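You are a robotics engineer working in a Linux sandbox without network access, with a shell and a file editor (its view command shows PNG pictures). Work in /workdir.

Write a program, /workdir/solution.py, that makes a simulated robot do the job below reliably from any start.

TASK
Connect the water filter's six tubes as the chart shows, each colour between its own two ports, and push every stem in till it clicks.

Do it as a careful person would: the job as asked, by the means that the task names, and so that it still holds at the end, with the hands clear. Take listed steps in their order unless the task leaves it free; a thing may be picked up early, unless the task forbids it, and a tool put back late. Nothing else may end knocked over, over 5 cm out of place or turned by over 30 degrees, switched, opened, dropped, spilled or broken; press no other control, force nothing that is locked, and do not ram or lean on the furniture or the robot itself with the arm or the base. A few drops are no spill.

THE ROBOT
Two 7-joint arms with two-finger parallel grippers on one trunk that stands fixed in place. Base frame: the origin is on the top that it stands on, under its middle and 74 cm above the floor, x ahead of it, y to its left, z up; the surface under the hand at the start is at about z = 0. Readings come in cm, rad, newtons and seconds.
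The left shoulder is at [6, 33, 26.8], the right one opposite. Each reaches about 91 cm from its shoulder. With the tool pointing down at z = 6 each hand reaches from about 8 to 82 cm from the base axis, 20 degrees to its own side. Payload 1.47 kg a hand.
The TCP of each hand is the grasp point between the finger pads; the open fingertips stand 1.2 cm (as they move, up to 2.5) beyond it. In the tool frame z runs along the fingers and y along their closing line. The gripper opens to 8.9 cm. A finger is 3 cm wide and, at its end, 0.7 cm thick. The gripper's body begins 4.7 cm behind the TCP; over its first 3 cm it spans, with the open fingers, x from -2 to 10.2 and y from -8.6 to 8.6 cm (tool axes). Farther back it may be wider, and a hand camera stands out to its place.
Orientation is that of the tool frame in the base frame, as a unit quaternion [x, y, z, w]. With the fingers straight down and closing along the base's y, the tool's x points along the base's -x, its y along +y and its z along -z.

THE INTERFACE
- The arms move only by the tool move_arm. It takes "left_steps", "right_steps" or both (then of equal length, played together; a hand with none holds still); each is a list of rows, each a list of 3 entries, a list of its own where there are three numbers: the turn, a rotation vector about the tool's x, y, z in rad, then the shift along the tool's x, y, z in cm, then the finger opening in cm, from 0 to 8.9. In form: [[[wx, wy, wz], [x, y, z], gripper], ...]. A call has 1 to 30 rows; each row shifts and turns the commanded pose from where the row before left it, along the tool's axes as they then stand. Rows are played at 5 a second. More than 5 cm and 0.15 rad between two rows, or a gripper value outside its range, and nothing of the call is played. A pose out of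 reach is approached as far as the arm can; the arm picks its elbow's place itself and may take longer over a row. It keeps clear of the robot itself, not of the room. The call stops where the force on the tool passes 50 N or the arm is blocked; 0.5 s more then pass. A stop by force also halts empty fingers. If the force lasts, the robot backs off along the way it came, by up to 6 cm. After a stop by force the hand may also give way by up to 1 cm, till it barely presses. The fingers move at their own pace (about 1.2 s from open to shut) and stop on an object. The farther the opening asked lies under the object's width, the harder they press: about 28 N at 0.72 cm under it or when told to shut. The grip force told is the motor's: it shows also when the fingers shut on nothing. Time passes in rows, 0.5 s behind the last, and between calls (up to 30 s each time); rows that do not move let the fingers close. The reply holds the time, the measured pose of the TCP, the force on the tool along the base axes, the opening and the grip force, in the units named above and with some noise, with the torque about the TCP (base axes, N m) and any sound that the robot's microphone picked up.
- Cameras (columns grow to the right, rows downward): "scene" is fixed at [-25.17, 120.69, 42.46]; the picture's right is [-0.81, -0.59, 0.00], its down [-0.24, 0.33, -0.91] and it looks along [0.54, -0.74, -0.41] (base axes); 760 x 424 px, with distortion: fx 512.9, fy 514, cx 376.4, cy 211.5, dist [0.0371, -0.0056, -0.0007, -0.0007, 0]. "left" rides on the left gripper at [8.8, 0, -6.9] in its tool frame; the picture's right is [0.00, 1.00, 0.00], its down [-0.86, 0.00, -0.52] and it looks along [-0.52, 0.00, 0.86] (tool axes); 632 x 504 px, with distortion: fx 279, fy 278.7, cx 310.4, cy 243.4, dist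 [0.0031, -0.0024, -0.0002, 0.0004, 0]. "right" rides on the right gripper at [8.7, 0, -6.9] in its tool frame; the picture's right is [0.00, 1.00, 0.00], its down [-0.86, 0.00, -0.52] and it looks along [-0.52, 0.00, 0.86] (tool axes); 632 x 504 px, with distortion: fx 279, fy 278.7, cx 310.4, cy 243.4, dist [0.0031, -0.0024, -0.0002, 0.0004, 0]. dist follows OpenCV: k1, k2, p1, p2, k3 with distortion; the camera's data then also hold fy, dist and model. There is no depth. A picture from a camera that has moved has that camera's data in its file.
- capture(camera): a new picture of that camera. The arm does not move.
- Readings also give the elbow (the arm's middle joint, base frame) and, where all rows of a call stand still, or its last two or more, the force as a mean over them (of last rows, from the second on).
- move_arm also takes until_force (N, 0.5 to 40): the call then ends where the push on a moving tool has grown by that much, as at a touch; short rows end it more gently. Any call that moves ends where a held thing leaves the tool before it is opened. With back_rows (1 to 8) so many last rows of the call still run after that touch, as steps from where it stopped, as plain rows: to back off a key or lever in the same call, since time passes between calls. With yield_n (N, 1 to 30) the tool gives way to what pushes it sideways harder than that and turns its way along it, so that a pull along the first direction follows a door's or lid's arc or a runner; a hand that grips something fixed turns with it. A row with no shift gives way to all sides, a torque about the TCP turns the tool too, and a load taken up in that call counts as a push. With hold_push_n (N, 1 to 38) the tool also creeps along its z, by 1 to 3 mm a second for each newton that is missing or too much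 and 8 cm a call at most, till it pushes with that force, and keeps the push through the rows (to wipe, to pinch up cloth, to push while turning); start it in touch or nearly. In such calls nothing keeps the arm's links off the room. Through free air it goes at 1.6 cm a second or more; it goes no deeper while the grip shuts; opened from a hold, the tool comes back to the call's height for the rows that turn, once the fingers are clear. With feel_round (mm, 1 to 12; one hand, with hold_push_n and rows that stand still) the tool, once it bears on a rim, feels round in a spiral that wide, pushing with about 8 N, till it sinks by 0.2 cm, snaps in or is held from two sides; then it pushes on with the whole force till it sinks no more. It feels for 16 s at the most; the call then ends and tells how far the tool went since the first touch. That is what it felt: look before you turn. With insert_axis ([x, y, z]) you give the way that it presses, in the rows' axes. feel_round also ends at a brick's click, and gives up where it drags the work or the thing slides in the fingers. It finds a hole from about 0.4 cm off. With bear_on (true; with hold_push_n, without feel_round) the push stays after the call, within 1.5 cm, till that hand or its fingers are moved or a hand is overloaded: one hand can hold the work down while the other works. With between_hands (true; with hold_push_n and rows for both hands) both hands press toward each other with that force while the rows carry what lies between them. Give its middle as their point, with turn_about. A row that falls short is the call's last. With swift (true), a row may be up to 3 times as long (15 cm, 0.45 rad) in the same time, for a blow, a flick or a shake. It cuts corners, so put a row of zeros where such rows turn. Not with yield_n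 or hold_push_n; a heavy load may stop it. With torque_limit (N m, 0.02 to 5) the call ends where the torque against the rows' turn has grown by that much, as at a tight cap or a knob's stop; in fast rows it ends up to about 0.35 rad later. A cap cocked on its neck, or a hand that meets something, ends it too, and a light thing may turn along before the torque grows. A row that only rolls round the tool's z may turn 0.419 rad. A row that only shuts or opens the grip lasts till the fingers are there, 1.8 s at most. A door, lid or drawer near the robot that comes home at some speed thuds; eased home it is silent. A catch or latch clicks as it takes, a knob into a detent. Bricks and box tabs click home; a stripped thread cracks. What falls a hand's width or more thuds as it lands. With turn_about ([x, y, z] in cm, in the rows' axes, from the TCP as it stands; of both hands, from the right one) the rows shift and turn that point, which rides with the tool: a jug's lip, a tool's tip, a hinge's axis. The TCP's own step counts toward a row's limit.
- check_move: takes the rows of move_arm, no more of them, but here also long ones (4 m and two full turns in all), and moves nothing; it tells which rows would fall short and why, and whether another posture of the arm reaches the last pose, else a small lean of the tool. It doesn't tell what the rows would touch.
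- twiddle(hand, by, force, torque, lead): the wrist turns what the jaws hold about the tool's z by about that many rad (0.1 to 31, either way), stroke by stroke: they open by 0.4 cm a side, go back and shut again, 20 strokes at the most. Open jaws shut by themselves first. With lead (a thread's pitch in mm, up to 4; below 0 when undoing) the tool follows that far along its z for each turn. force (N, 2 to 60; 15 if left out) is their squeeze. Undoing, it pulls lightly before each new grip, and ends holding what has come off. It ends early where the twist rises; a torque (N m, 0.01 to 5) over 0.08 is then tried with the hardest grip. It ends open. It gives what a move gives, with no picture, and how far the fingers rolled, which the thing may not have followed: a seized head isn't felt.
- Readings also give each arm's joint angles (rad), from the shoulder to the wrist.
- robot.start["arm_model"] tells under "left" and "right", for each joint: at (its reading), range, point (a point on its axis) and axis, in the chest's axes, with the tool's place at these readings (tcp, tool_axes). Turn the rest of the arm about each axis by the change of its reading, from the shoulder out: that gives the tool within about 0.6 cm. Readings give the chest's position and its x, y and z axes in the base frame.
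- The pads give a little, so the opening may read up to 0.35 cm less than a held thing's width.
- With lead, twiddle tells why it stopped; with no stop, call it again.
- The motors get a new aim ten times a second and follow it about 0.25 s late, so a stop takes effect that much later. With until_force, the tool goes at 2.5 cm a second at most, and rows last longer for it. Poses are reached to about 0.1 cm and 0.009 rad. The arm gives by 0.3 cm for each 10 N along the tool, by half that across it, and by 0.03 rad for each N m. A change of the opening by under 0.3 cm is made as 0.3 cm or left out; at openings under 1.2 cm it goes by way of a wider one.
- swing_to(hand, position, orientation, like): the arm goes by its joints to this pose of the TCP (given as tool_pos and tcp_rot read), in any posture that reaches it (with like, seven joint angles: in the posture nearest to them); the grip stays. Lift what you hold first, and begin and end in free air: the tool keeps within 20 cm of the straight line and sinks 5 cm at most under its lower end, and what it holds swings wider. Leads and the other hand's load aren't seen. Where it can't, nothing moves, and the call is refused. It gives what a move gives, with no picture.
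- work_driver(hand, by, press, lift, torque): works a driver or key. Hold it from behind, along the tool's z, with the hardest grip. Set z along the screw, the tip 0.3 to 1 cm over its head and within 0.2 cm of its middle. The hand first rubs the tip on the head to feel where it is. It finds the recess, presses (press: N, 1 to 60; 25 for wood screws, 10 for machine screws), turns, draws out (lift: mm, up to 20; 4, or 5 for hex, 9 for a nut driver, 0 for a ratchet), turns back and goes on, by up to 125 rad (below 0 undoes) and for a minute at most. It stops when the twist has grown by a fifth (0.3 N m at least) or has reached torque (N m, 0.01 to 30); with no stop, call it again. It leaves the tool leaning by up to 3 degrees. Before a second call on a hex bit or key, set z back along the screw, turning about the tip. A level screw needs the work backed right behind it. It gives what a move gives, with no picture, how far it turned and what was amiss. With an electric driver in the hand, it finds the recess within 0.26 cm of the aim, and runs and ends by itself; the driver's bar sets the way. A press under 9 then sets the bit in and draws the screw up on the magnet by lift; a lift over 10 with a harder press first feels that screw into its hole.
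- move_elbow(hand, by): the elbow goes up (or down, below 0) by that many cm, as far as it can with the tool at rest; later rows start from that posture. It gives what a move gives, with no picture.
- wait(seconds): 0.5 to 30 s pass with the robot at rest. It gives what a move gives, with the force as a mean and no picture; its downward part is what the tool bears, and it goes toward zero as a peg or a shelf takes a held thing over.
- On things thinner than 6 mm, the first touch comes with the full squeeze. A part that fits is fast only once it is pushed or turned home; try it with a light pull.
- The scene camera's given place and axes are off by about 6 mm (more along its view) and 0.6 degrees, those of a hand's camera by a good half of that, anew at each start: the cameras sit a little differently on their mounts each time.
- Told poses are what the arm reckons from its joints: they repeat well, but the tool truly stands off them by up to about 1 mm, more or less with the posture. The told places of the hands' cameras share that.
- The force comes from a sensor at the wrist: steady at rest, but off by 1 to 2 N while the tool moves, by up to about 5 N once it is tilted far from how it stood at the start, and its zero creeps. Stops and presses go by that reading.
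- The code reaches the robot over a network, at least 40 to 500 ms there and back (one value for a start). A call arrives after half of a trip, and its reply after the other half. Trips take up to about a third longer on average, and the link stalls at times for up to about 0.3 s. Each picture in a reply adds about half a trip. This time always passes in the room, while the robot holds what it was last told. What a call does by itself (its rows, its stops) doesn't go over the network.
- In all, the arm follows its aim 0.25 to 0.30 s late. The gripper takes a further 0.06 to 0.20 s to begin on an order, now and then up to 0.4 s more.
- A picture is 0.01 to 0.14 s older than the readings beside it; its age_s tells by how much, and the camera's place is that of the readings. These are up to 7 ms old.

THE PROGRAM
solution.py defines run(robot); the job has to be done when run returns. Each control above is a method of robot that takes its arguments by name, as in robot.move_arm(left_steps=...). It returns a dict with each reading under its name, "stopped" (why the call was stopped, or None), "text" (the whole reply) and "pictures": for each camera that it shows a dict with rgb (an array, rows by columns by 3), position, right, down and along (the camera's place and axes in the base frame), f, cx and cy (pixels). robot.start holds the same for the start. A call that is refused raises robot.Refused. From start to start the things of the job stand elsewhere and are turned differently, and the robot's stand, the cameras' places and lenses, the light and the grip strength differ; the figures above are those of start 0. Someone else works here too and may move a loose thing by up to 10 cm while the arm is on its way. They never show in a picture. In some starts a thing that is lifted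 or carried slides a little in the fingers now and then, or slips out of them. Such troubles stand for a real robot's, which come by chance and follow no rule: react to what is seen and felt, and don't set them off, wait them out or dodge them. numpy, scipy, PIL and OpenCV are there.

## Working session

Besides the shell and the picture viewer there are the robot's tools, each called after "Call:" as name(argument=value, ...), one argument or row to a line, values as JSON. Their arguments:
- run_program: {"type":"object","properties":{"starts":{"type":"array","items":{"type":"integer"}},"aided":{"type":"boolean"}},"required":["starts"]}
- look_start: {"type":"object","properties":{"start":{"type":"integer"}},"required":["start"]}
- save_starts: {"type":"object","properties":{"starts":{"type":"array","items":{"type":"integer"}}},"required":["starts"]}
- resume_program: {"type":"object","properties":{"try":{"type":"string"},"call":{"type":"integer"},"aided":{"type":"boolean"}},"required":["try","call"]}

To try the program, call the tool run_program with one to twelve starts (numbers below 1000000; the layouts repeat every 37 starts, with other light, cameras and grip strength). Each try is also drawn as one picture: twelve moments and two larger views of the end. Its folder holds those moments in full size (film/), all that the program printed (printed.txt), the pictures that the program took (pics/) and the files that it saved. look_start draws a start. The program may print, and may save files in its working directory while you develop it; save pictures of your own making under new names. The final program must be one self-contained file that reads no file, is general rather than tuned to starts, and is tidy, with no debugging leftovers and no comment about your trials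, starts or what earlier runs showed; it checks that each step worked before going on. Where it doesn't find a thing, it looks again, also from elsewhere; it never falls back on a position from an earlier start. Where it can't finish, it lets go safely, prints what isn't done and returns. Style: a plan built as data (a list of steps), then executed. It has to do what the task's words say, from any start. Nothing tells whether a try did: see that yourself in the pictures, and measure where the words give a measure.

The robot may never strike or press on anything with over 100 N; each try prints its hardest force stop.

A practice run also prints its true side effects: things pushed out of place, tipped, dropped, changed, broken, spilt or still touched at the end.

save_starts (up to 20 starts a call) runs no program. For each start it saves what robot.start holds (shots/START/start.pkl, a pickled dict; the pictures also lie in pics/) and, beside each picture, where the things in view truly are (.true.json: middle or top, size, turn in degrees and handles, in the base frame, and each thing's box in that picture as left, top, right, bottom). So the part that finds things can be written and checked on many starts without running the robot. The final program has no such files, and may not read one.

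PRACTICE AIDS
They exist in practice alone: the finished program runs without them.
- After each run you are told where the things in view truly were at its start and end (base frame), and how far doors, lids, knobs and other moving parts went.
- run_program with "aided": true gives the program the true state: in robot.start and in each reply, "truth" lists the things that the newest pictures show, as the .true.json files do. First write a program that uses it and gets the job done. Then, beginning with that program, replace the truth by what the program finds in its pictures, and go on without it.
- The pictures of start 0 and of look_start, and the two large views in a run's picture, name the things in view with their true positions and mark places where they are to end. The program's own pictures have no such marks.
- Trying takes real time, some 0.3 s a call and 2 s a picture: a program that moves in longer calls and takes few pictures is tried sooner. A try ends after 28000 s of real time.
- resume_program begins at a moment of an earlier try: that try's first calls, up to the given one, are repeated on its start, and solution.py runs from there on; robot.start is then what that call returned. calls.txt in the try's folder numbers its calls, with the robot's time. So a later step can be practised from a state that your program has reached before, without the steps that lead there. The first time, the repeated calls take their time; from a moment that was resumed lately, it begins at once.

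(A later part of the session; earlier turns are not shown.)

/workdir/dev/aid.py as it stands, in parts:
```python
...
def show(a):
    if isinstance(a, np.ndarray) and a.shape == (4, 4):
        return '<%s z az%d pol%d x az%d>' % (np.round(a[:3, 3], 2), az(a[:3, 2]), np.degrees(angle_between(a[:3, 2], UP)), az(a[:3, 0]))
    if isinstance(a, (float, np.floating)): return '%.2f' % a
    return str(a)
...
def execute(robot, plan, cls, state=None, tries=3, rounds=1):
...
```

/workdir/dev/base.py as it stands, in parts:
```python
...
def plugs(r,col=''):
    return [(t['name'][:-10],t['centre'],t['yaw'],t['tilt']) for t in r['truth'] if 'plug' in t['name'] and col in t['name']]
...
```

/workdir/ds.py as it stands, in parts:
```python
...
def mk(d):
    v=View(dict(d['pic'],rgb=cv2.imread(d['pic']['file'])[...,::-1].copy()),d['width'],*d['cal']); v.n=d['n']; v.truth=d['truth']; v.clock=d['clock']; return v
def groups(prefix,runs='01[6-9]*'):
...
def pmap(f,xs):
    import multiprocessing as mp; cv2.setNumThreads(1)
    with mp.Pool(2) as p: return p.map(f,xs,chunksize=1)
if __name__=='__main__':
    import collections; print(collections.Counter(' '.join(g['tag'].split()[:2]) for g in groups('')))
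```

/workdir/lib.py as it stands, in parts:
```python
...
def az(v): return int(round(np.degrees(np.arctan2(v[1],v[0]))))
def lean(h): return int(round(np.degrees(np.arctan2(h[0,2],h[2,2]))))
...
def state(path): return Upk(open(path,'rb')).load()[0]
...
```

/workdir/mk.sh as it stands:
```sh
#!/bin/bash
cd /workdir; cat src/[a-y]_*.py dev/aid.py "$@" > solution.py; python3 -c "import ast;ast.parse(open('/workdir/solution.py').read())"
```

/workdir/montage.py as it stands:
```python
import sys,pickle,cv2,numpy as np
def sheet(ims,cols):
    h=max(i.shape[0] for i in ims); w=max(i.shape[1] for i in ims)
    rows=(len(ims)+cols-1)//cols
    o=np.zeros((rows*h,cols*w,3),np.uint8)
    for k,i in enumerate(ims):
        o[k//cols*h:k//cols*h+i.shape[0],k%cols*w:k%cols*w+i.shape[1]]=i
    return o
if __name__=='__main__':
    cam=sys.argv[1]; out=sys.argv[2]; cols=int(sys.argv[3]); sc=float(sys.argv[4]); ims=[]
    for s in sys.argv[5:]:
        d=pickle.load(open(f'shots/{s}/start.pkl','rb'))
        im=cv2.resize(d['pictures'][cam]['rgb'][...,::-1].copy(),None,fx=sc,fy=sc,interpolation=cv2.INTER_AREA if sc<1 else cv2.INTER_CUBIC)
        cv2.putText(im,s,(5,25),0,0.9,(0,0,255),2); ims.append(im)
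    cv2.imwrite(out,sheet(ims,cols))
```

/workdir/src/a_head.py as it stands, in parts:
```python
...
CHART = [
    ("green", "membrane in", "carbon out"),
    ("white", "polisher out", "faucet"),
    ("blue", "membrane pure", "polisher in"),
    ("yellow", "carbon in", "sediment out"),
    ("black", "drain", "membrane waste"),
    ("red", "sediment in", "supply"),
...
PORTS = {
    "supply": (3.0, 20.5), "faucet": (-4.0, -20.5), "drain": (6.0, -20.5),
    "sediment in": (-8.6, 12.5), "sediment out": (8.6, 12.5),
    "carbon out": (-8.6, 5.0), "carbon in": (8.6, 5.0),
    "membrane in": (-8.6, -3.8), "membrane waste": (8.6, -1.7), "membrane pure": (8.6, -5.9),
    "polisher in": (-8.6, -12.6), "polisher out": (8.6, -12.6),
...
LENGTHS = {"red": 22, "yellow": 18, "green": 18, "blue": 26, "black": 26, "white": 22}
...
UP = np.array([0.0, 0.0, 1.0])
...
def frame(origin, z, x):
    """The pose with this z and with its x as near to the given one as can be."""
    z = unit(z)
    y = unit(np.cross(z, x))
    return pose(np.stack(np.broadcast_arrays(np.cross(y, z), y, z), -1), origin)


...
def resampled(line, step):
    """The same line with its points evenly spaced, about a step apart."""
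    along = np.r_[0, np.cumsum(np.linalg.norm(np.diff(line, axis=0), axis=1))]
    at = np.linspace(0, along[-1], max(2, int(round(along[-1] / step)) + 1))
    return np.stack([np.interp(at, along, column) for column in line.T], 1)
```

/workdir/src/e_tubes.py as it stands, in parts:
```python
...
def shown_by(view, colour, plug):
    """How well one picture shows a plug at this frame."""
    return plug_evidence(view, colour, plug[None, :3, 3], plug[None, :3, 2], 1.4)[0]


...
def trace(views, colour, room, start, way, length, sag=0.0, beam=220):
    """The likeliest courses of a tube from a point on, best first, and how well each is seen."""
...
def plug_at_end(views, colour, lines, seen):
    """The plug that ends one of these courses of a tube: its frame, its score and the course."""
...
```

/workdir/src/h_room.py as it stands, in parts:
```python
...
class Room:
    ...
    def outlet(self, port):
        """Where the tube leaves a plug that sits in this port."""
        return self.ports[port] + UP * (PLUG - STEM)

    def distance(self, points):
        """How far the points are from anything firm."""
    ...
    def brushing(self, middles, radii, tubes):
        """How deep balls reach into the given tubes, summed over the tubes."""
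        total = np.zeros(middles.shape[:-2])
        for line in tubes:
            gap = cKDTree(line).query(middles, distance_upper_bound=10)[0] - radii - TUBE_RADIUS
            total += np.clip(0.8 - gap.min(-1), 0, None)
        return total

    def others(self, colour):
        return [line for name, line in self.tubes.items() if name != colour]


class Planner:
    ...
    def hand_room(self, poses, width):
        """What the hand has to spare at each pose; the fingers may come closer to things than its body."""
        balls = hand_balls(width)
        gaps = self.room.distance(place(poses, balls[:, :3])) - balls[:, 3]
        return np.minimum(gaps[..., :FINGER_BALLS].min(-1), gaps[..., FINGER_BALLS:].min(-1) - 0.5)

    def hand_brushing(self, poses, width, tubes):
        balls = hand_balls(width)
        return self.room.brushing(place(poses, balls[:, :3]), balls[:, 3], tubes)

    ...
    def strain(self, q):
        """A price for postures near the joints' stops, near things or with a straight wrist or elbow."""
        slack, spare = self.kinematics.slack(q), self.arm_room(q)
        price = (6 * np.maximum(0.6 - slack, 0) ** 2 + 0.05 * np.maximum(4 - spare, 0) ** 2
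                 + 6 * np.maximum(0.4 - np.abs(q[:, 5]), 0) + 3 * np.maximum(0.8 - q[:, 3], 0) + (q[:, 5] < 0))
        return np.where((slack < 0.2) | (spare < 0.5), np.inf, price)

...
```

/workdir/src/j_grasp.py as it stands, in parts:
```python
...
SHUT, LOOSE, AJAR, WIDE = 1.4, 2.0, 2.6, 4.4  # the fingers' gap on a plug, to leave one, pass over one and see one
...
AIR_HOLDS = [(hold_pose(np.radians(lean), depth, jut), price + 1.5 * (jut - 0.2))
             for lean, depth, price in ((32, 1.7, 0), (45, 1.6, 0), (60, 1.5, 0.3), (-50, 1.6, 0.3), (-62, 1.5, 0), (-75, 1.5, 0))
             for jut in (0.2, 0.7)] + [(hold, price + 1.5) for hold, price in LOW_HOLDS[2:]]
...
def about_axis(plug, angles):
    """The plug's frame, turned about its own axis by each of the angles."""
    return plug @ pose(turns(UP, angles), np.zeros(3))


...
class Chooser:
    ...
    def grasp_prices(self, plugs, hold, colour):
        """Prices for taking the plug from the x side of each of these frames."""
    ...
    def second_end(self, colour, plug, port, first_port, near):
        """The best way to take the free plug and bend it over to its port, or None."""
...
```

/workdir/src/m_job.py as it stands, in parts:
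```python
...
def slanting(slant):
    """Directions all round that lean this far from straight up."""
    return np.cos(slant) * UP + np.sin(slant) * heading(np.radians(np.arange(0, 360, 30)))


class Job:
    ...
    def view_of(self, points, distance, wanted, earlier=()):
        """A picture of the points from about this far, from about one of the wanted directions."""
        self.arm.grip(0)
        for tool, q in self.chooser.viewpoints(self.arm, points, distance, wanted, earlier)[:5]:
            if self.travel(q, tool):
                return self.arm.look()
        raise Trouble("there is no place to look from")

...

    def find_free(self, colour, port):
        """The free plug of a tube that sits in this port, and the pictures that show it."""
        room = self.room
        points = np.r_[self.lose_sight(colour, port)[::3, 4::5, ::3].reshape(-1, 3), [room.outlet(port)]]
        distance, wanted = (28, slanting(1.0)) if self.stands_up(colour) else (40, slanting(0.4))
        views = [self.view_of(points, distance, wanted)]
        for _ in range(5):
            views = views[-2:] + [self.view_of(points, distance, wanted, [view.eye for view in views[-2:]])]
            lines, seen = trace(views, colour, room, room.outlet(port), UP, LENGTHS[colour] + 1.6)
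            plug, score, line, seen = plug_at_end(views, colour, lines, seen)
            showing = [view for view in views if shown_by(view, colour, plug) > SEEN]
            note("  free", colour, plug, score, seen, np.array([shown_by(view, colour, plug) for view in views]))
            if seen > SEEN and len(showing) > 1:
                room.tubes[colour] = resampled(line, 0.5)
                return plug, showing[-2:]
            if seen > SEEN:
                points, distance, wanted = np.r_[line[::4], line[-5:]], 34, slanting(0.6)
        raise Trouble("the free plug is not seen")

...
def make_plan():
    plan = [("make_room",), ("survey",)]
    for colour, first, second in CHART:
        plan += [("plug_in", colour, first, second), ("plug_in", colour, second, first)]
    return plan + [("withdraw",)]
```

```bash
cd /workdir && cat > t31.py <<'EOF'
from ds import *
import lib
def one(g):
    _,c,*port=g['tag'].split(); port=' '.join(port); job=state(g['state'][0]); room=job.room
    V=[mk(d) for d in g['views'][-2:]]; N=[]; lib.note=lambda *a:N.append(' '.join(show(x) for x in a))
    lines,seen=trace(V,c,room,room.outlet(port),UP,LENGTHS[c]+1.6); p,s,l,sn=plug_at_end(V,c,lines,seen); sh=min(shown_by(v,c,p) for v in V)
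    room.tubes[c]=resampled(l,0.5); other=[q for cc,*P in CHART if cc==c for q in P if q!=port][0]; t0=time.time()
    job.chooser.failed=[]
    way=job.chooser.second_end(c,p,other,port,job.arm.joints) if sn>SEEN and sh>SEEN else None
    return '%-6s %-3s %3d seen %.2f %.2f %s '%(c,g['run'][14:],g['views'][0]['n'],sn,sh,show(p)[:-8])+('NONE' if way is None else '%.1f lean %d side %d %s t%.0f'%(way.price,lean(way.hold),az(way.plugs[-1][:3,0]),' '.join(N[-1].split()),time.time()-t0))
if __name__=='__main__':
    import re
    for r in sorted(pmap(one,groups('find_free',sys.argv[1]))): print(re.sub(' +',' ',r).replace('0. ','0 ').replace('tangle',''))
EOF
export OMP_NUM_THREADS=1 OPENBLAS_NUM_THREADS=1; time python3 t31.py '016*'
```

```text
black 441 seen 0.45 0.20 <[38.39 51.29 26.54] z az85 pol74 NONE
black 455 seen 0.38 0.48 <[20.84 46.12 13.75] z az133 pol107 25.0 lean -62 side 120 twist 1.77 sweep 1.40 lift [2. 1.]  [0 0 0 0 0 0 0.] t4
black 501 seen 0.47 0.41 <[44.61 50.26 8.23] z az76 pol115 3.7 lean 32 side 75 twist 0.19 sweep 1.23 lift [2. 0.]  [0 0 0 0 0 0 0.] t4
black 515 seen 0.47 0.50 <[49.85 44.36 -0.83] z az42 pol167 NONE
black 524 seen 0.36 0.40 <[50.2 49.91 7.44] z az75 pol120 3.1 lean 32 side 75 twist 0.16 sweep 1.07 lift [2. 1.]  [0 0 0 0 0 0 0.] t4
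black 533 seen 0.48 0.41 <[23.99 48.32 11.57] z az123 pol111 18.0 lean 45 side 75 twist 1.36 sweep 1.39 lift [2. 0.]  [0 0 0 0 0 0 0.] t7
black 544 seen 0.45 0.42 <[44.74 50.33 7.66] z az80 pol116 7.3 lean -50 side 165 twist 1.43 sweep 2.04 lift [14. 0.]  [0 0 0 0 0 0 0.] t7
black 547 seen 0.44 0.40 <[45.82 49.09 6.27] z az62 pol137 2.5 lean 32 side 75 twist 0.26 sweep 0.78 lift [2. 1.]  [0 0 0 0 0 0 0.] t5
black 563 seen 0.48 0.35 <[44.67 51.53 7.51] z az85 pol124 2.8 lean 32 side 75 twist 0.43 sweep 1.04 lift [2. 1.]  [0 0 0 0 0 0 0.] t6
black 568 seen 0.51 0.41 <[40.01 51.34 7.67] z az83 pol119 7.0 lean -62 side 150 twist 0.42 sweep 1.13 lift [2. 1.]  [0 0 0 0 0 0 0.] t6
black 571 seen 0.48 0.49 <[45.37 49.41 7.04] z az70 pol126 2.4 lean 32 side 75 twist 0.08 sweep 0.99 lift [2. 1.]  [0 0 0 0 0 0 0.] t4
black 579 seen 0.49 0.44 <[43.8 50.78 7.19] z az74 pol124 2.6 lean 32 side 75 twist 0.01 sweep 1.01 lift [2. 0.]  [0 0 0 0 0 0 0.] t5
black 598 seen 0.40 0.20 <[34.85 48.38 4.06] z az128 pol141 NONE
blue 273 seen 0.48 0.43 <[26.62 21.68 9.83] z az-122 pol115 4.9 lean 45 side -75 twist 1.03 sweep 1.25 lift [7. 0.]  [0 0 0 0 0 0 0.] t6
blue 279 seen 0.47 0.46 <[27.95 21.39 6.85] z az-121 pol120 22.1 lean -62 side -75 twist 1.11 sweep 1.18 lift [2. 0.]  [0 0 0 0 0 0 0.] t6
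blue 282 seen 0.42 0.43 <[28.01 21.34 7.22] z az-120 pol122 23.4 lean -62 side -75 twist 1.11 sweep 1.16 lift [2. 0.]  [0 0 0 0 0 0 0.] t4
blue 304 seen 0.47 0.43 <[29.72 20.29 8.4 ] z az-116 pol117 4.9 lean 45 side -75 twist 1.19 sweep 1.30 lift [7. 0.]  [0 0 0 0 0 0 0.] t6
blue 315 seen 0.46 0.45 <[25.14 22.7 9.83] z az-130 pol115 5.4 lean 45 side -75 twist 1.26 sweep 1.20 lift [14. 1.]  [0 0 0 0 0 0 0.] t6
blue 318 seen 0.39 0.41 <[31.54 21.62 10.73] z az-124 pol113 3.7 lean 32 side -75 twist 1.57 sweep 1.38 lift [7. 0.]  [0 0 0 0 0 0 0.] t7
blue 327 seen 0.46 0.48 <[36.67 18.62 7.55] z az-97 pol121 3.3 lean -62 side -75 twist 1.75 sweep 1.56 lift [2. 0.]  [0 0 0 0 0 0 0.] t6
blue 332 seen 0.42 0.34 <[27.49 21.38 9.7 ] z az-122 pol117 4.3 lean 32 side -60 twist 1.61 sweep 1.31 lift [7. 0.]  [0 0 0 0 0 0 0.] t8
blue 336 seen 0.36 0.40 <[26.09 21.62 9.44] z az-123 pol117 4.8 lean 45 side -75 twist 1.01 sweep 1.21 lift [7. 0.]  [0 0 0 0 0 0 0.] t7
blue 373 seen 0.35 0.37 <[31.01 22.14 11.51] z az-125 pol111 3.7 lean 45 side -90 twist 0.75 sweep 1.34 lift [7. 0.]  [0 0 0 0 0 0 0.] t9
green 73 seen 0.54 0.62 <[21.51 45.75 30.18] z az108 pol7 2.3 lean -62 side 60 twist 0.09 sweep 3.01 lift [2. 0.]  [0 0 0 0 0 0 0.] t4
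green 73 seen 0.57 0.57 <[21.2 44.43 30.23] z az146 pol6 2.2 lean -62 side 60 twist 0.21 sweep 3.08 lift [2. 0.]  [0 0 0 0 0 0 0.] t4
green 74 seen 0.51 0.59 <[27.59 44.66 30.29] z az81 pol3 2.3 lean -62 side 60 twist 0.16 sweep 3.08 lift [2. 0.]  [0 0 0 0 0 0 0.] t5
green 75 seen 0.53 0.49 <[22.91 44.18 30.24] z az-179 pol1 2.2 lean -62 side 60 twist 0.06 sweep 3.14 lift [2. 0.]  [0 0 0 0 0 0 0.] t5
green 75 seen 0.53 0.55 <[21.77 46.58 30.19] z az103 pol9 2.2 lean -62 side 60 twist 0.23 sweep 2.99 lift [2. 0.]  [0 0 0 0 0 0 0.] t4
green 76 seen 0.51 0.65 <[23.8 46.2 30.12] z az62 pol10 2.2 lean -62 side 60 twist 0.30 sweep 3.01 lift [2. 0.]  [0 0 0 0 0 0 0.] t4
green 76 seen 0.52 0.61 <[22.55 46.56 30.27] z az94 pol9 2.2 lean -62 side 60 twist 0.34 sweep 2.99 lift [2. 1.]  [0 0 0 0 0 0 0.] t4
green 77 seen 0.50 0.62 <[22.12 46.31 30.29] z az102 pol9 2.2 lean -62 side 60 twist 0.22 sweep 2.99 lift [2. 0.]  [0 0 0 0 0 0 0.] t6
green 83 seen 0.50 0.66 <[22.12 45.49 30.38] z az95 pol5 2.2 lean -62 side 60 twist 0.36 sweep 3.08 lift [2. 0.]  [0 0 0 0 0 0 0.] t4
green 86 seen 0.56 0.63 <[27.41 42.72 30.29] z az-87 pol4 2.3 lean -62 side 60 twist 0.04 sweep 3.21 lift [2. 0.]  [0 0 0 0 0 0 0.] t5
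green 135 seen 0.39 0.47 <[22.18 56.73 24.09] z az92 pol6 1.7 lean -62 side 60 twist 0.30 sweep 2.04 lift [2. 0.]  [0 0 0 0 0 0 0.] t6
green 157 seen 0.32 0.54 <[22.45 56.52 23.92] z az91 pol6 1.7 lean -62 side 60 twist 0.28 sweep 2.06 lift [2. 0.]  [0 0 0 0 0 0 0.] t4
red 526 seen 0.52 0.53 <[40.46 55.77 23.77] z az-15 pol72 x 1.4 lean 32 side 75 twist 0.43 sweep 2.20 lift [2. 1.]  [0 0 0 0 0 0 0.] t7
red 538 seen 0.48 0.36 <[35.93 47.6 23.67] z az-44 pol85 x 1.6 lean 32 side 75 twist 0.66 sweep 2.65 lift [2. 0.]  [0 0 0 0 0 0 0.] t6
red 578 seen 0.50 0.56 <[45.81 59.09 24.18] z az-1 pol69 1.5 lean 45 side 75 twist 0.24 sweep 2.14 lift [2. 0.]  [0 0 0 0 0 0 0.] t6
red 592 seen 0.57 0.41 <[ 6.53 63.1 25.71] z az171 pol66 2.6 lean 32 side -45 twist 1.25 sweep 3.64 lift [2. 1.]  [0 0 0 0 0 0 0.] t5
red 606 seen 0.59 0.75 <[ 4.76 65.93 22.05] z az162 pol78 2.2 lean 32 side -30 twist 1.12 sweep 3.48 lift [2. 1.]  [0 0 0 0 0 0 0.] t5
red 619 seen 0.45 0.32 <[40.48 53.57 22.53] z az-21 pol78 x NONE
red 632 seen 0.46 0.23 <[40.29 51.18 20.94] z az-27 pol78 x NONE
red 648 seen 0.51 0.46 <[32.84 46.31 25.31] z az-53 pol66 x 2.3 lean 32 side 105 twist 0.31 sweep 3.07 lift [14. 1.]  [0 0 0 0 0 0 0.] t6
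red 650 seen 0.43 0.37 <[23.24 42.25 22.83] z az-89 pol76 x 2.5 lean 32 side 120 twist 0.92 sweep 3.69 lift [2. 0.]  [0 0 0 0 0 0 0.] t5
red 651 seen 0.49 0.53 <[45.68 64.02 23.69] z az13 pol73 1.2 lean 32 side 60 twist 0.50 sweep 1.89 lift [2. 1.]  [0 0 0 0 0 0 0.] t8
red 677 seen 0.45 0.44 <[ 5.97 54.28 14.21] z az-156 pol118 3.1 lean 32 side -45 twist 1.45 sweep 4.30 lift [2. 1.]  [0 0 0 0 0 0 0.] t7
red 684 seen 0.48 0.35 <[38.52 48.12 20.85] z az-42 pol82 x 1.5 lean 32 side 75 twist 0.57 sweep 2.60 lift [2. 0.]  [0 0 0 0 0 0 0.] t6
white 170 seen 0.45 0.51 <[57.72 26.54 19.56] z az-26 pol90 x 5.2 lean 60 side -120 twist 2.60 sweep 2.42 lift [7. 1.]  [0 0 0 0 0 0 0.] t8
white 187 seen 0.41 0.58 <[54.27 22.66 20.71] z az-42 pol84 x 3.4 lean 45 side -105 twist 2.08 sweep 2.40 lift [2. 1.]  [0 0 0 0 0 0 0.] t7
white 188 seen 0.41 0.55 <[57.7 26.55 19.59] z az-27 pol87 x 5.4 lean 32 side 120 twist 1.04 sweep 3.32 lift [7. 1.]  [0 0 0 0 0 0 0.] t6
white 208 seen 0.36 0.38 <[28.71 42.59 28.21] z az151 pol16 2.6 lean -62 side -90 twist 0.85 sweep 3.09 lift [7. 1.]  [0 0 0 0 0 0 0.] t6
white 213 seen 0.38 0.51 <[56.56 26.46 22.34] z az-29 pol75 x 3.6 lean 45 side -105 twist 2.06 sweep 3.62 lift [2. 0.]  [0 0 0 0 0 0 0.] t7
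white 219 seen 0.44 0.63 <[49.07 18.11 21.4 ] z az-60 pol83 x 2.6 lean 45 side -105 twist 1.46 sweep 2.69 lift [2. 0.]  [0 0 0 0 0 0 0.] t7
white 220 seen 0.45 0.61 <[58.67 21.42 20.97] z az-44 pol82 x 2.6 lean 45 side -105 twist 1.75 sweep 2.50 lift [2. 1.]  [0 0 0 0 0 0 0.] t6
white 222 seen 0.35 0.51 <[24.05 47.18 21.6 ] z az144 pol82 2.0 lean 32 side -60 twist 0.71 sweep 2.28 lift [2. 1.]  [0 0 0 0 0 0 0.] t5
white 235 seen 0.42 0.54 <[56.84 26.62 21.7 ] z az-27 pol79 x 4.0 lean 45 side -105 twist 2.07 sweep 3.66 lift [2. 0.]  [0 0 0 0 0 0 0.] t8
white 235 seen 0.48 0.56 <[58.64 21.4 20.96] z az-43 pol84 x 2.7 lean 32 side -105 twist 1.74 sweep 2.47 lift [2. 1.]  [0 0 0 0 0 0 0.] t5
white 249 seen 0.41 0.62 <[53.38 21.28 21.1 ] z az-45 pol83 x 2.9 lean 45 side -105 twist 1.72 sweep 2.47 lift [2. 1.]  [0 0 0 0 0 0 0.] t4
white 254 seen 0.43 0.51 <[62.92 28.52 21.37] z az-22 pol83 x 4.2 lean 45 side -120 twist 2.43 sweep 2.67 lift [7. 1.]  [0 0 0 0 0 0 0.] t8
yellow 357 seen 0.47 0.69 <[40.88 53.33 30.35] z az-17 pol3 2.0 lean -75 side 105 twist 0.47 sweep 3.20 lift [2. 0.]  [0 0 0 0 0 0 0.] t5
yellow 373 seen 0.48 0.59 <[39.69 52.9 30.32] z az139 pol2 4.0 lean 60 side 150 twist 1.73 sweep 4.30 lift [2. 1.]  [0 0 0 0 0 0 0.] t4
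yellow 400 seen 0.46 0.63 <[40.35 54.31 30.25] z az81 pol3 1.9 lean -75 side 105 twist 0.39 sweep 3.11 lift [2. 0.]  [0 0 0 0 0 0 0.] t4
yellow 408 seen 0.50 0.67 <[41.98 51.31 30.16] z az-29 pol9 3.1 lean 45 side 165 twist 1.31 sweep 3.91 lift [2. 1.]  [0 0 0 0 0 0 0.] t4
yellow 413 seen 0.50 0.68 <[41.21 52.48 30.28] z az-39 pol4 2.5 lean -75 side 105 twist 0.35 sweep 3.22 lift [2. 0.]  [0 0 0 0 0 0 0.] t4
yellow 418 seen 0.49 0.56 <[42.3 53.52 30.17] z az9 pol9 1.9 lean -75 side 105 twist 0.41 sweep 3.17 lift [2. 0.]  [0 0 0 0 0 0 0.] t5
yellow 426 seen 0.50 0.60 <[45.99 53.17 30.22] z az-29 pol3 2.9 lean -75 side 105 twist 0.53 sweep 3.22 lift [2. 0.]  [0 0 0 0 0 0 0.] t5
yellow 439 seen 0.49 0.63 <[41.03 51.45 30.24] z az-58 pol8 3.3 lean 45 side 165 twist 1.28 sweep 3.99 lift [2. 1.]  [0 0 0 0 0 0 0.] t5
yellow 444 seen 0.49 0.67 <[40.91 53.67 30.44] z az18 pol2 2.1 lean -75 side 105 twist 0.56 sweep 3.19 lift [2. 0.]  [0 0 0 0 0 0 0.] t4
yellow 460 seen 0.48 0.68 <[46.63 52.82 30.3 ] z az-21 pol5 2.0 lean -75 side 105 twist 0.40 sweep 3.22 lift [2. 0.]  [0 0 0 0 0 0 0.] t4
yellow 463 seen 0.40 0.21 <[36.1 67.54 17.22] z az104 pol100 NONE
yellow 478 seen 0.20 0.22 <[32.29 60.78 28.09] z az111 pol43 NONE
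yellow 487 seen 0.24 0.20 <[34.97 61.38 26.87] z az128 pol42 NONE
yellow 498 seen 0.40 0.51 <[37.51 68.17 17.27] z az101 pol94 1.3 lean 32 side 75 twist 0.40 sweep 1.51 lift [2. 1.]  [0 0 0 0 0 0 0.] t5
yellow 510 seen 0.28 0.10 <[29.44 55.72 27.89] z az-171 pol27 NONE
real	3m20.087s
user	6m3.890s
sys	0m21.849s
```

```bash
cd /workdir && grep -h "^second blue" runs/016*/notes.txt | sed 's/  */ /g' | cut -c1-170; cat > t32.py <<'EOF'
from ds import *
import lib
g=[g for g in groups('find_free '+sys.argv[1]) if g['views'][0]['n']==int(sys.argv[2])][0]
_,c,*port=g['tag'].split(); port=' '.join(port); job=state(g['state'][0]); room=job.room
V=[mk(d) for d in g['views'][-2:]]
lines,seen=trace(V,c,room,room.outlet(port),UP,LENGTHS[c]+1.6); p,s,l,sn=plug_at_end(V,c,lines,seen)
room.tubes[c]=resampled(l,0.5); other=[q for cc,*P in CHART if cc==c for q in P if q!=port][0]
way=job.chooser.second_end(c,p,other,port,job.arm.joints); print(g['run'],way.price)
T=way.plugs@np.linalg.inv(way.hold); P=job.planner; oth=room.others(c)
print('room',P.hand_room(T,SHUT)); print('brush',P.hand_brushing(T,SHUT,oth))
body=way.plugs[:,None,:3,3]-way.plugs[:,None,:3,2]*np.array([0.3,2.3,4])[:,None]; print('body',room.distance(body).min(1)-.4, room.brushing(body,.7,oth))
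print('grasp',job.chooser.grasp_prices(way.plugs[1:2],way.hold,c),'strain',P.strain(way.postures))
for x in way.plugs: print(show(x))
fr=about_axis(frame(p[:3,3],p[:3,2],UP),np.radians(np.arange(0,360,15)))
for h,_ in AIR_HOLDS[::2]: print(lean(h),job.chooser.grasp_prices(fr,h,c).round(0))
EOF
export OMP_NUM_THREADS=1 OPENBLAS_NUM_THREADS=1; python3 t32.py blue 279
```

```text
second blue polisher in 3.13 <[-3.57 0. 3.5 ] z az180 pol62 x az-180> <[36.68 18.72 7.52] z az-98 pol122 x az-36> <[22.49 35.44 4.78] z az-131 pol180 x az-75> [-0.27 0.33
second blue polisher in 22.31 <[3.49 0. 3.65] z az0 pol59 x az0> <[28.12 21.57 7.25] z az-117 pol130 x az-47> <[22.53 35.41 4.66] z az60 pol180 x az-90> [ 0.66 0.25 -0.32
second blue polisher in 3.01 <[2. 0. 4.9] z az0 pol32 x az0> <[31.27 22.33 11.15] z az-121 pol124 x az-39> <[27.68 35.47 4.63] z az-124 pol180 x az-75> [ 0.42 0.28 -0.43 
second blue polisher in 4.14 <[2. 0. 4.9] z az0 pol32 x az0> <[27.45 21.39 9.57] z az-122 pol121 x az-49> <[22.66 35.44 4.68] z az76 pol180 x az-60> [ 0.53 0.11 -0.48 2.3
second blue polisher in 23.53 <[3.49 0. 3.65] z az0 pol59 x az0> <[27.98 21.48 6.89] z az-120 pol125 x az-48> <[22.68 35.46 4.63] z az5 pol180 x az-90> [ 0.65 0.28 -0.33 
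second blue polisher in 4.01 <[2. 0. 4.9] z az0 pol32 x az0> <[25.33 22.81 9.34] z az-125 pol129 x az-68> <[22.69 35.47 4.71] z az94 pol180 x az-60> [ 0.62 -0.21 -0.48 2.
second blue polisher in 4.54 <[2. 0. 4.9] z az0 pol32 x az0> <[26.63 21.7 9.69] z az-122 pol120 x az-59> <[22.58 35.47 4.68] z az70 pol180 x az-60> [ 0.6 -0.06 -0.55 2.46
second blue polisher in 3.02 <[2. 0. 4.9] z az0 pol32 x az0> <[31.7 21.71 10.49] z az-121 pol120 x az-47> <[27.66 35.39 4.66] z az-131 pol180 x az-75> [ 0.48 0.23 -0.47 2
second blue polisher in 4.36 <[2. 0. 4.9] z az0 pol32 x az0> <[29.87 20.37 8.03] z az-113 pol126 x az-54> <[22.77 35.39 4.58] z az64 pol180 x az-60> [ 0.59 -0.04 -0.51 2.
second blue polisher in 3.74 <[2. 0. 4.9] z az0 pol32 x az0> <[26.14 21.91 9.58] z az-122 pol127 x az-41> <[22.7 35.49 4.68] z az44 pol180 x az-60> [ 0.45 0.13 -0.4 2.32 
    twist 1.11 sweep 1.18 lift [2. 0.] tangle [0. 0. 0. 0. 0. 0. 0.]
016_start21 22.06199028058249
room [4.65 1.36 1.64 1.68 1.81 1.92 2.28 2.62 2.88 3.28 3.76 4.16 4.54 4.29 3.97 2.67 0.34]
brush [3.09 3.35 2.99 3.6  4.17 3.95 4.07 3.94 3.9  4.42 4.58 4.71 4.   4.75 5.11 4.46 5.1 ]
body [ 8.52  2.77  2.44  2.37  2.22  2.18  1.98  2.02  2.27  2.71  3.32  4.07  4.17  3.24  2.41  1.4  -1.3 ] [0.   0.   0.   0.   0.18 0.51 0.84 1.22 1.15 0.2  0.   0.   0.   0.   0.   0.   0.  ]
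grasp [5.02] strain [0.   0.   0.   0.   0.   0.   0.   0.   0.   0.   0.   0.   0.   0.03 0.1  0.21 0.22]
<[31.59 17.37  9.42] z az-121 pol120 x az-48>
<[27.95 21.39  6.85] z az-121 pol120 x az-48>
<[27.38 22.06  8.21] z az-125 pol122 x az-52>
<[26.81 22.83  9.05] z az-129 pol124 x az-56>
<[26.26 23.69  9.68] z az-132 pol127 x az-60>
<[25.73 24.62 10.15] z az-135 pol130 x az-63>
<[25.24 25.6  10.47] z az-139 pol134 x az-66>
<[24.78 26.63 10.64] z az-142 pol137 x az-69>
<[24.36 27.68 10.69] z az-144 pol142 x az-72>
<[23.98 28.76 10.61] z az-147 pol146 x az-74>
<[23.65 29.86 10.44] z az-149 pol151 x az-75>
<[23.37 30.97 10.16] z az-152 pol156 x az-76>
<[23.14 32.09  9.79] z az-154 pol162 x az-77>
<[22.95 33.21  9.32] z az-156 pol168 x az-76>
<[22.81 34.35  8.73] z az-158 pol173 x az-76>
<[22.68 35.46  7.73] z az78 pol180 x az-75>
<[22.68 35.46  4.63] z az78 pol180 x az-75>
32 [27. 30. 30. inf inf inf inf inf inf inf inf inf inf inf inf inf inf inf inf inf  7.  8.  9. 18.]
45 [27. 22. 22. inf inf inf inf inf inf inf inf inf inf inf inf inf inf inf inf inf  7.  8.  7. 12.]
60 [29. 20. 25. inf inf inf inf inf inf inf inf inf inf inf inf inf inf inf inf inf  5.  6.  7.  8.]
-50 [24. 24. 25. inf inf inf inf inf inf inf inf inf inf inf inf inf inf inf inf inf  7.  9. 10. 14.]
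-62 [28. 19. 24. inf inf inf inf inf inf inf inf inf inf inf inf inf inf inf inf inf  5.  6.  7.  8.]
-75 [11. 11. 13. inf inf inf inf inf inf inf inf inf inf inf inf inf inf inf inf  3.  6.  5.  6.  8.]
34 [22. 23. 23. inf inf inf inf inf inf inf inf inf inf inf inf inf inf inf inf inf  7.  8.  8. 20.]
```

```bash
cd /workdir && python3 - <<'EOF'
p='src/m_job.py'; s=open(p).read()
s=s.replace("showing = [view for view in views if shown_by(view, colour, plug) > SEEN]","showing = [view for view in views if shown_by(view, colour, plug) > 0.9 * SEEN]")
open(p,'w').write(s)
p='src/a_head.py'; s=open(p).read()
s=s.replace('("black", "drain", "membrane waste")','("black", "membrane waste", "drain")')
open(p,'w').write(s)
EOF
cat > dev/r5.py <<'EOF'
class Dev(Aided):
    def withdraw(s):
        s.arm.robot.tag='inspect'; room=s.room; left=list(PORTS); eyes=[]
        for names in (['supply','sediment in','sediment out'],['carbon in','carbon out','membrane in','membrane waste'],['membrane pure','polisher in','polisher out'],['faucet','drain','polisher out']):
            pts=np.array([room.ports[n]+UP*h for n in names for h in (0,4)]); eyes=[]
            for k in range(2): eyes.append(s.view_of(pts,26,slanting(0.9),eyes).eye)
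        Job.withdraw(s); s.arm.robot.tag=''
def run(robot):
    execute(robot, make_plan(), Dev, tries=3)
EOF
./mk.sh dev/r5.py; export OMP_NUM_THREADS=1 OPENBLAS_NUM_THREADS=1; time python3 mock.py dev/r5.py 5:36.2 | grep -E "^(#|first|TROUBLE|filled|Trace|  File|.*Error)" | sed 's/  */ /g' | cut -c1-200
```

```text
##### 5
first green membrane in 0.92 5.03 <[0.72 0. 4.72] z az0 pol34 x az0> <[24.45 82.57 0.7 ] z az-171 pol90 x az99> <[27.6 44.2 4.65] z az-180 pol180 x az135> [-0.84 1.22 -0.08 0.88 -0.54 1.81 2.48] [-1.5
first white polisher out 0.92 0.35 <[0.72 0. 4.72] z az0 pol34 x az0> <[16.7 12.78 0.7 ] z az179 pol90 x az89> <[44.8 35.4 4.65] z az-180 pol180 x az60> [ 2.48 -1. -2. 2.35 -0.35 1.28 -2.21] [ 0.07 0.
first blue membrane pure 0.92 0.42 <[0.72 0. 4.72] z az0 pol34 x az0> <[22.12 18.9 0.7 ] z az-175 pol90 x az95> <[44.8 42.1 4.65] z az-180 pol180 x az60> [ 2.29 -0.96 -2.04 2.28 -0.37 1.38 -2.31] [-0.
first yellow carbon in 1.00 0.24 <[0.72 0. 4.72] z az0 pol34 x az0> <[14.8 11. 0.7] z az180 pol90 x az90> <[44.8 53. 4.65] z az-180 pol180 x az-75> [ 2.51 -0.99 -2. 2.39 -0.32 1.21 -2.17] [ 0.01 0.17 
first black membrane waste 1.13 3.11 <[0.72 0. 4.72] z az0 pol34 x az0> <[56.37 75.13 0.7 ] z az7 pol90 x az97> <[44.8 46.3 4.65] z az-180 pol180 x az60> [-0.84 0.64 -0.03 1.96 1.98 0.67 -2.52] [ 1.6 
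first red sediment in 1.23 0.68 <[0.72 0. 4.72] z az0 pol34 x az0> <[10.02 75.81 0.7 ] z az-175 pol90 x az95> <[27.6 60.5 4.65] z az-180 pol180 x az150> [-0.84 0.7 -0.21 1.86 -0.63 1.32 2.59] [ 0.22 -
filled 12 clock 798.0755821668191 []
real	0m55.233s
user	0m52.655s
sys	0m2.551s
```

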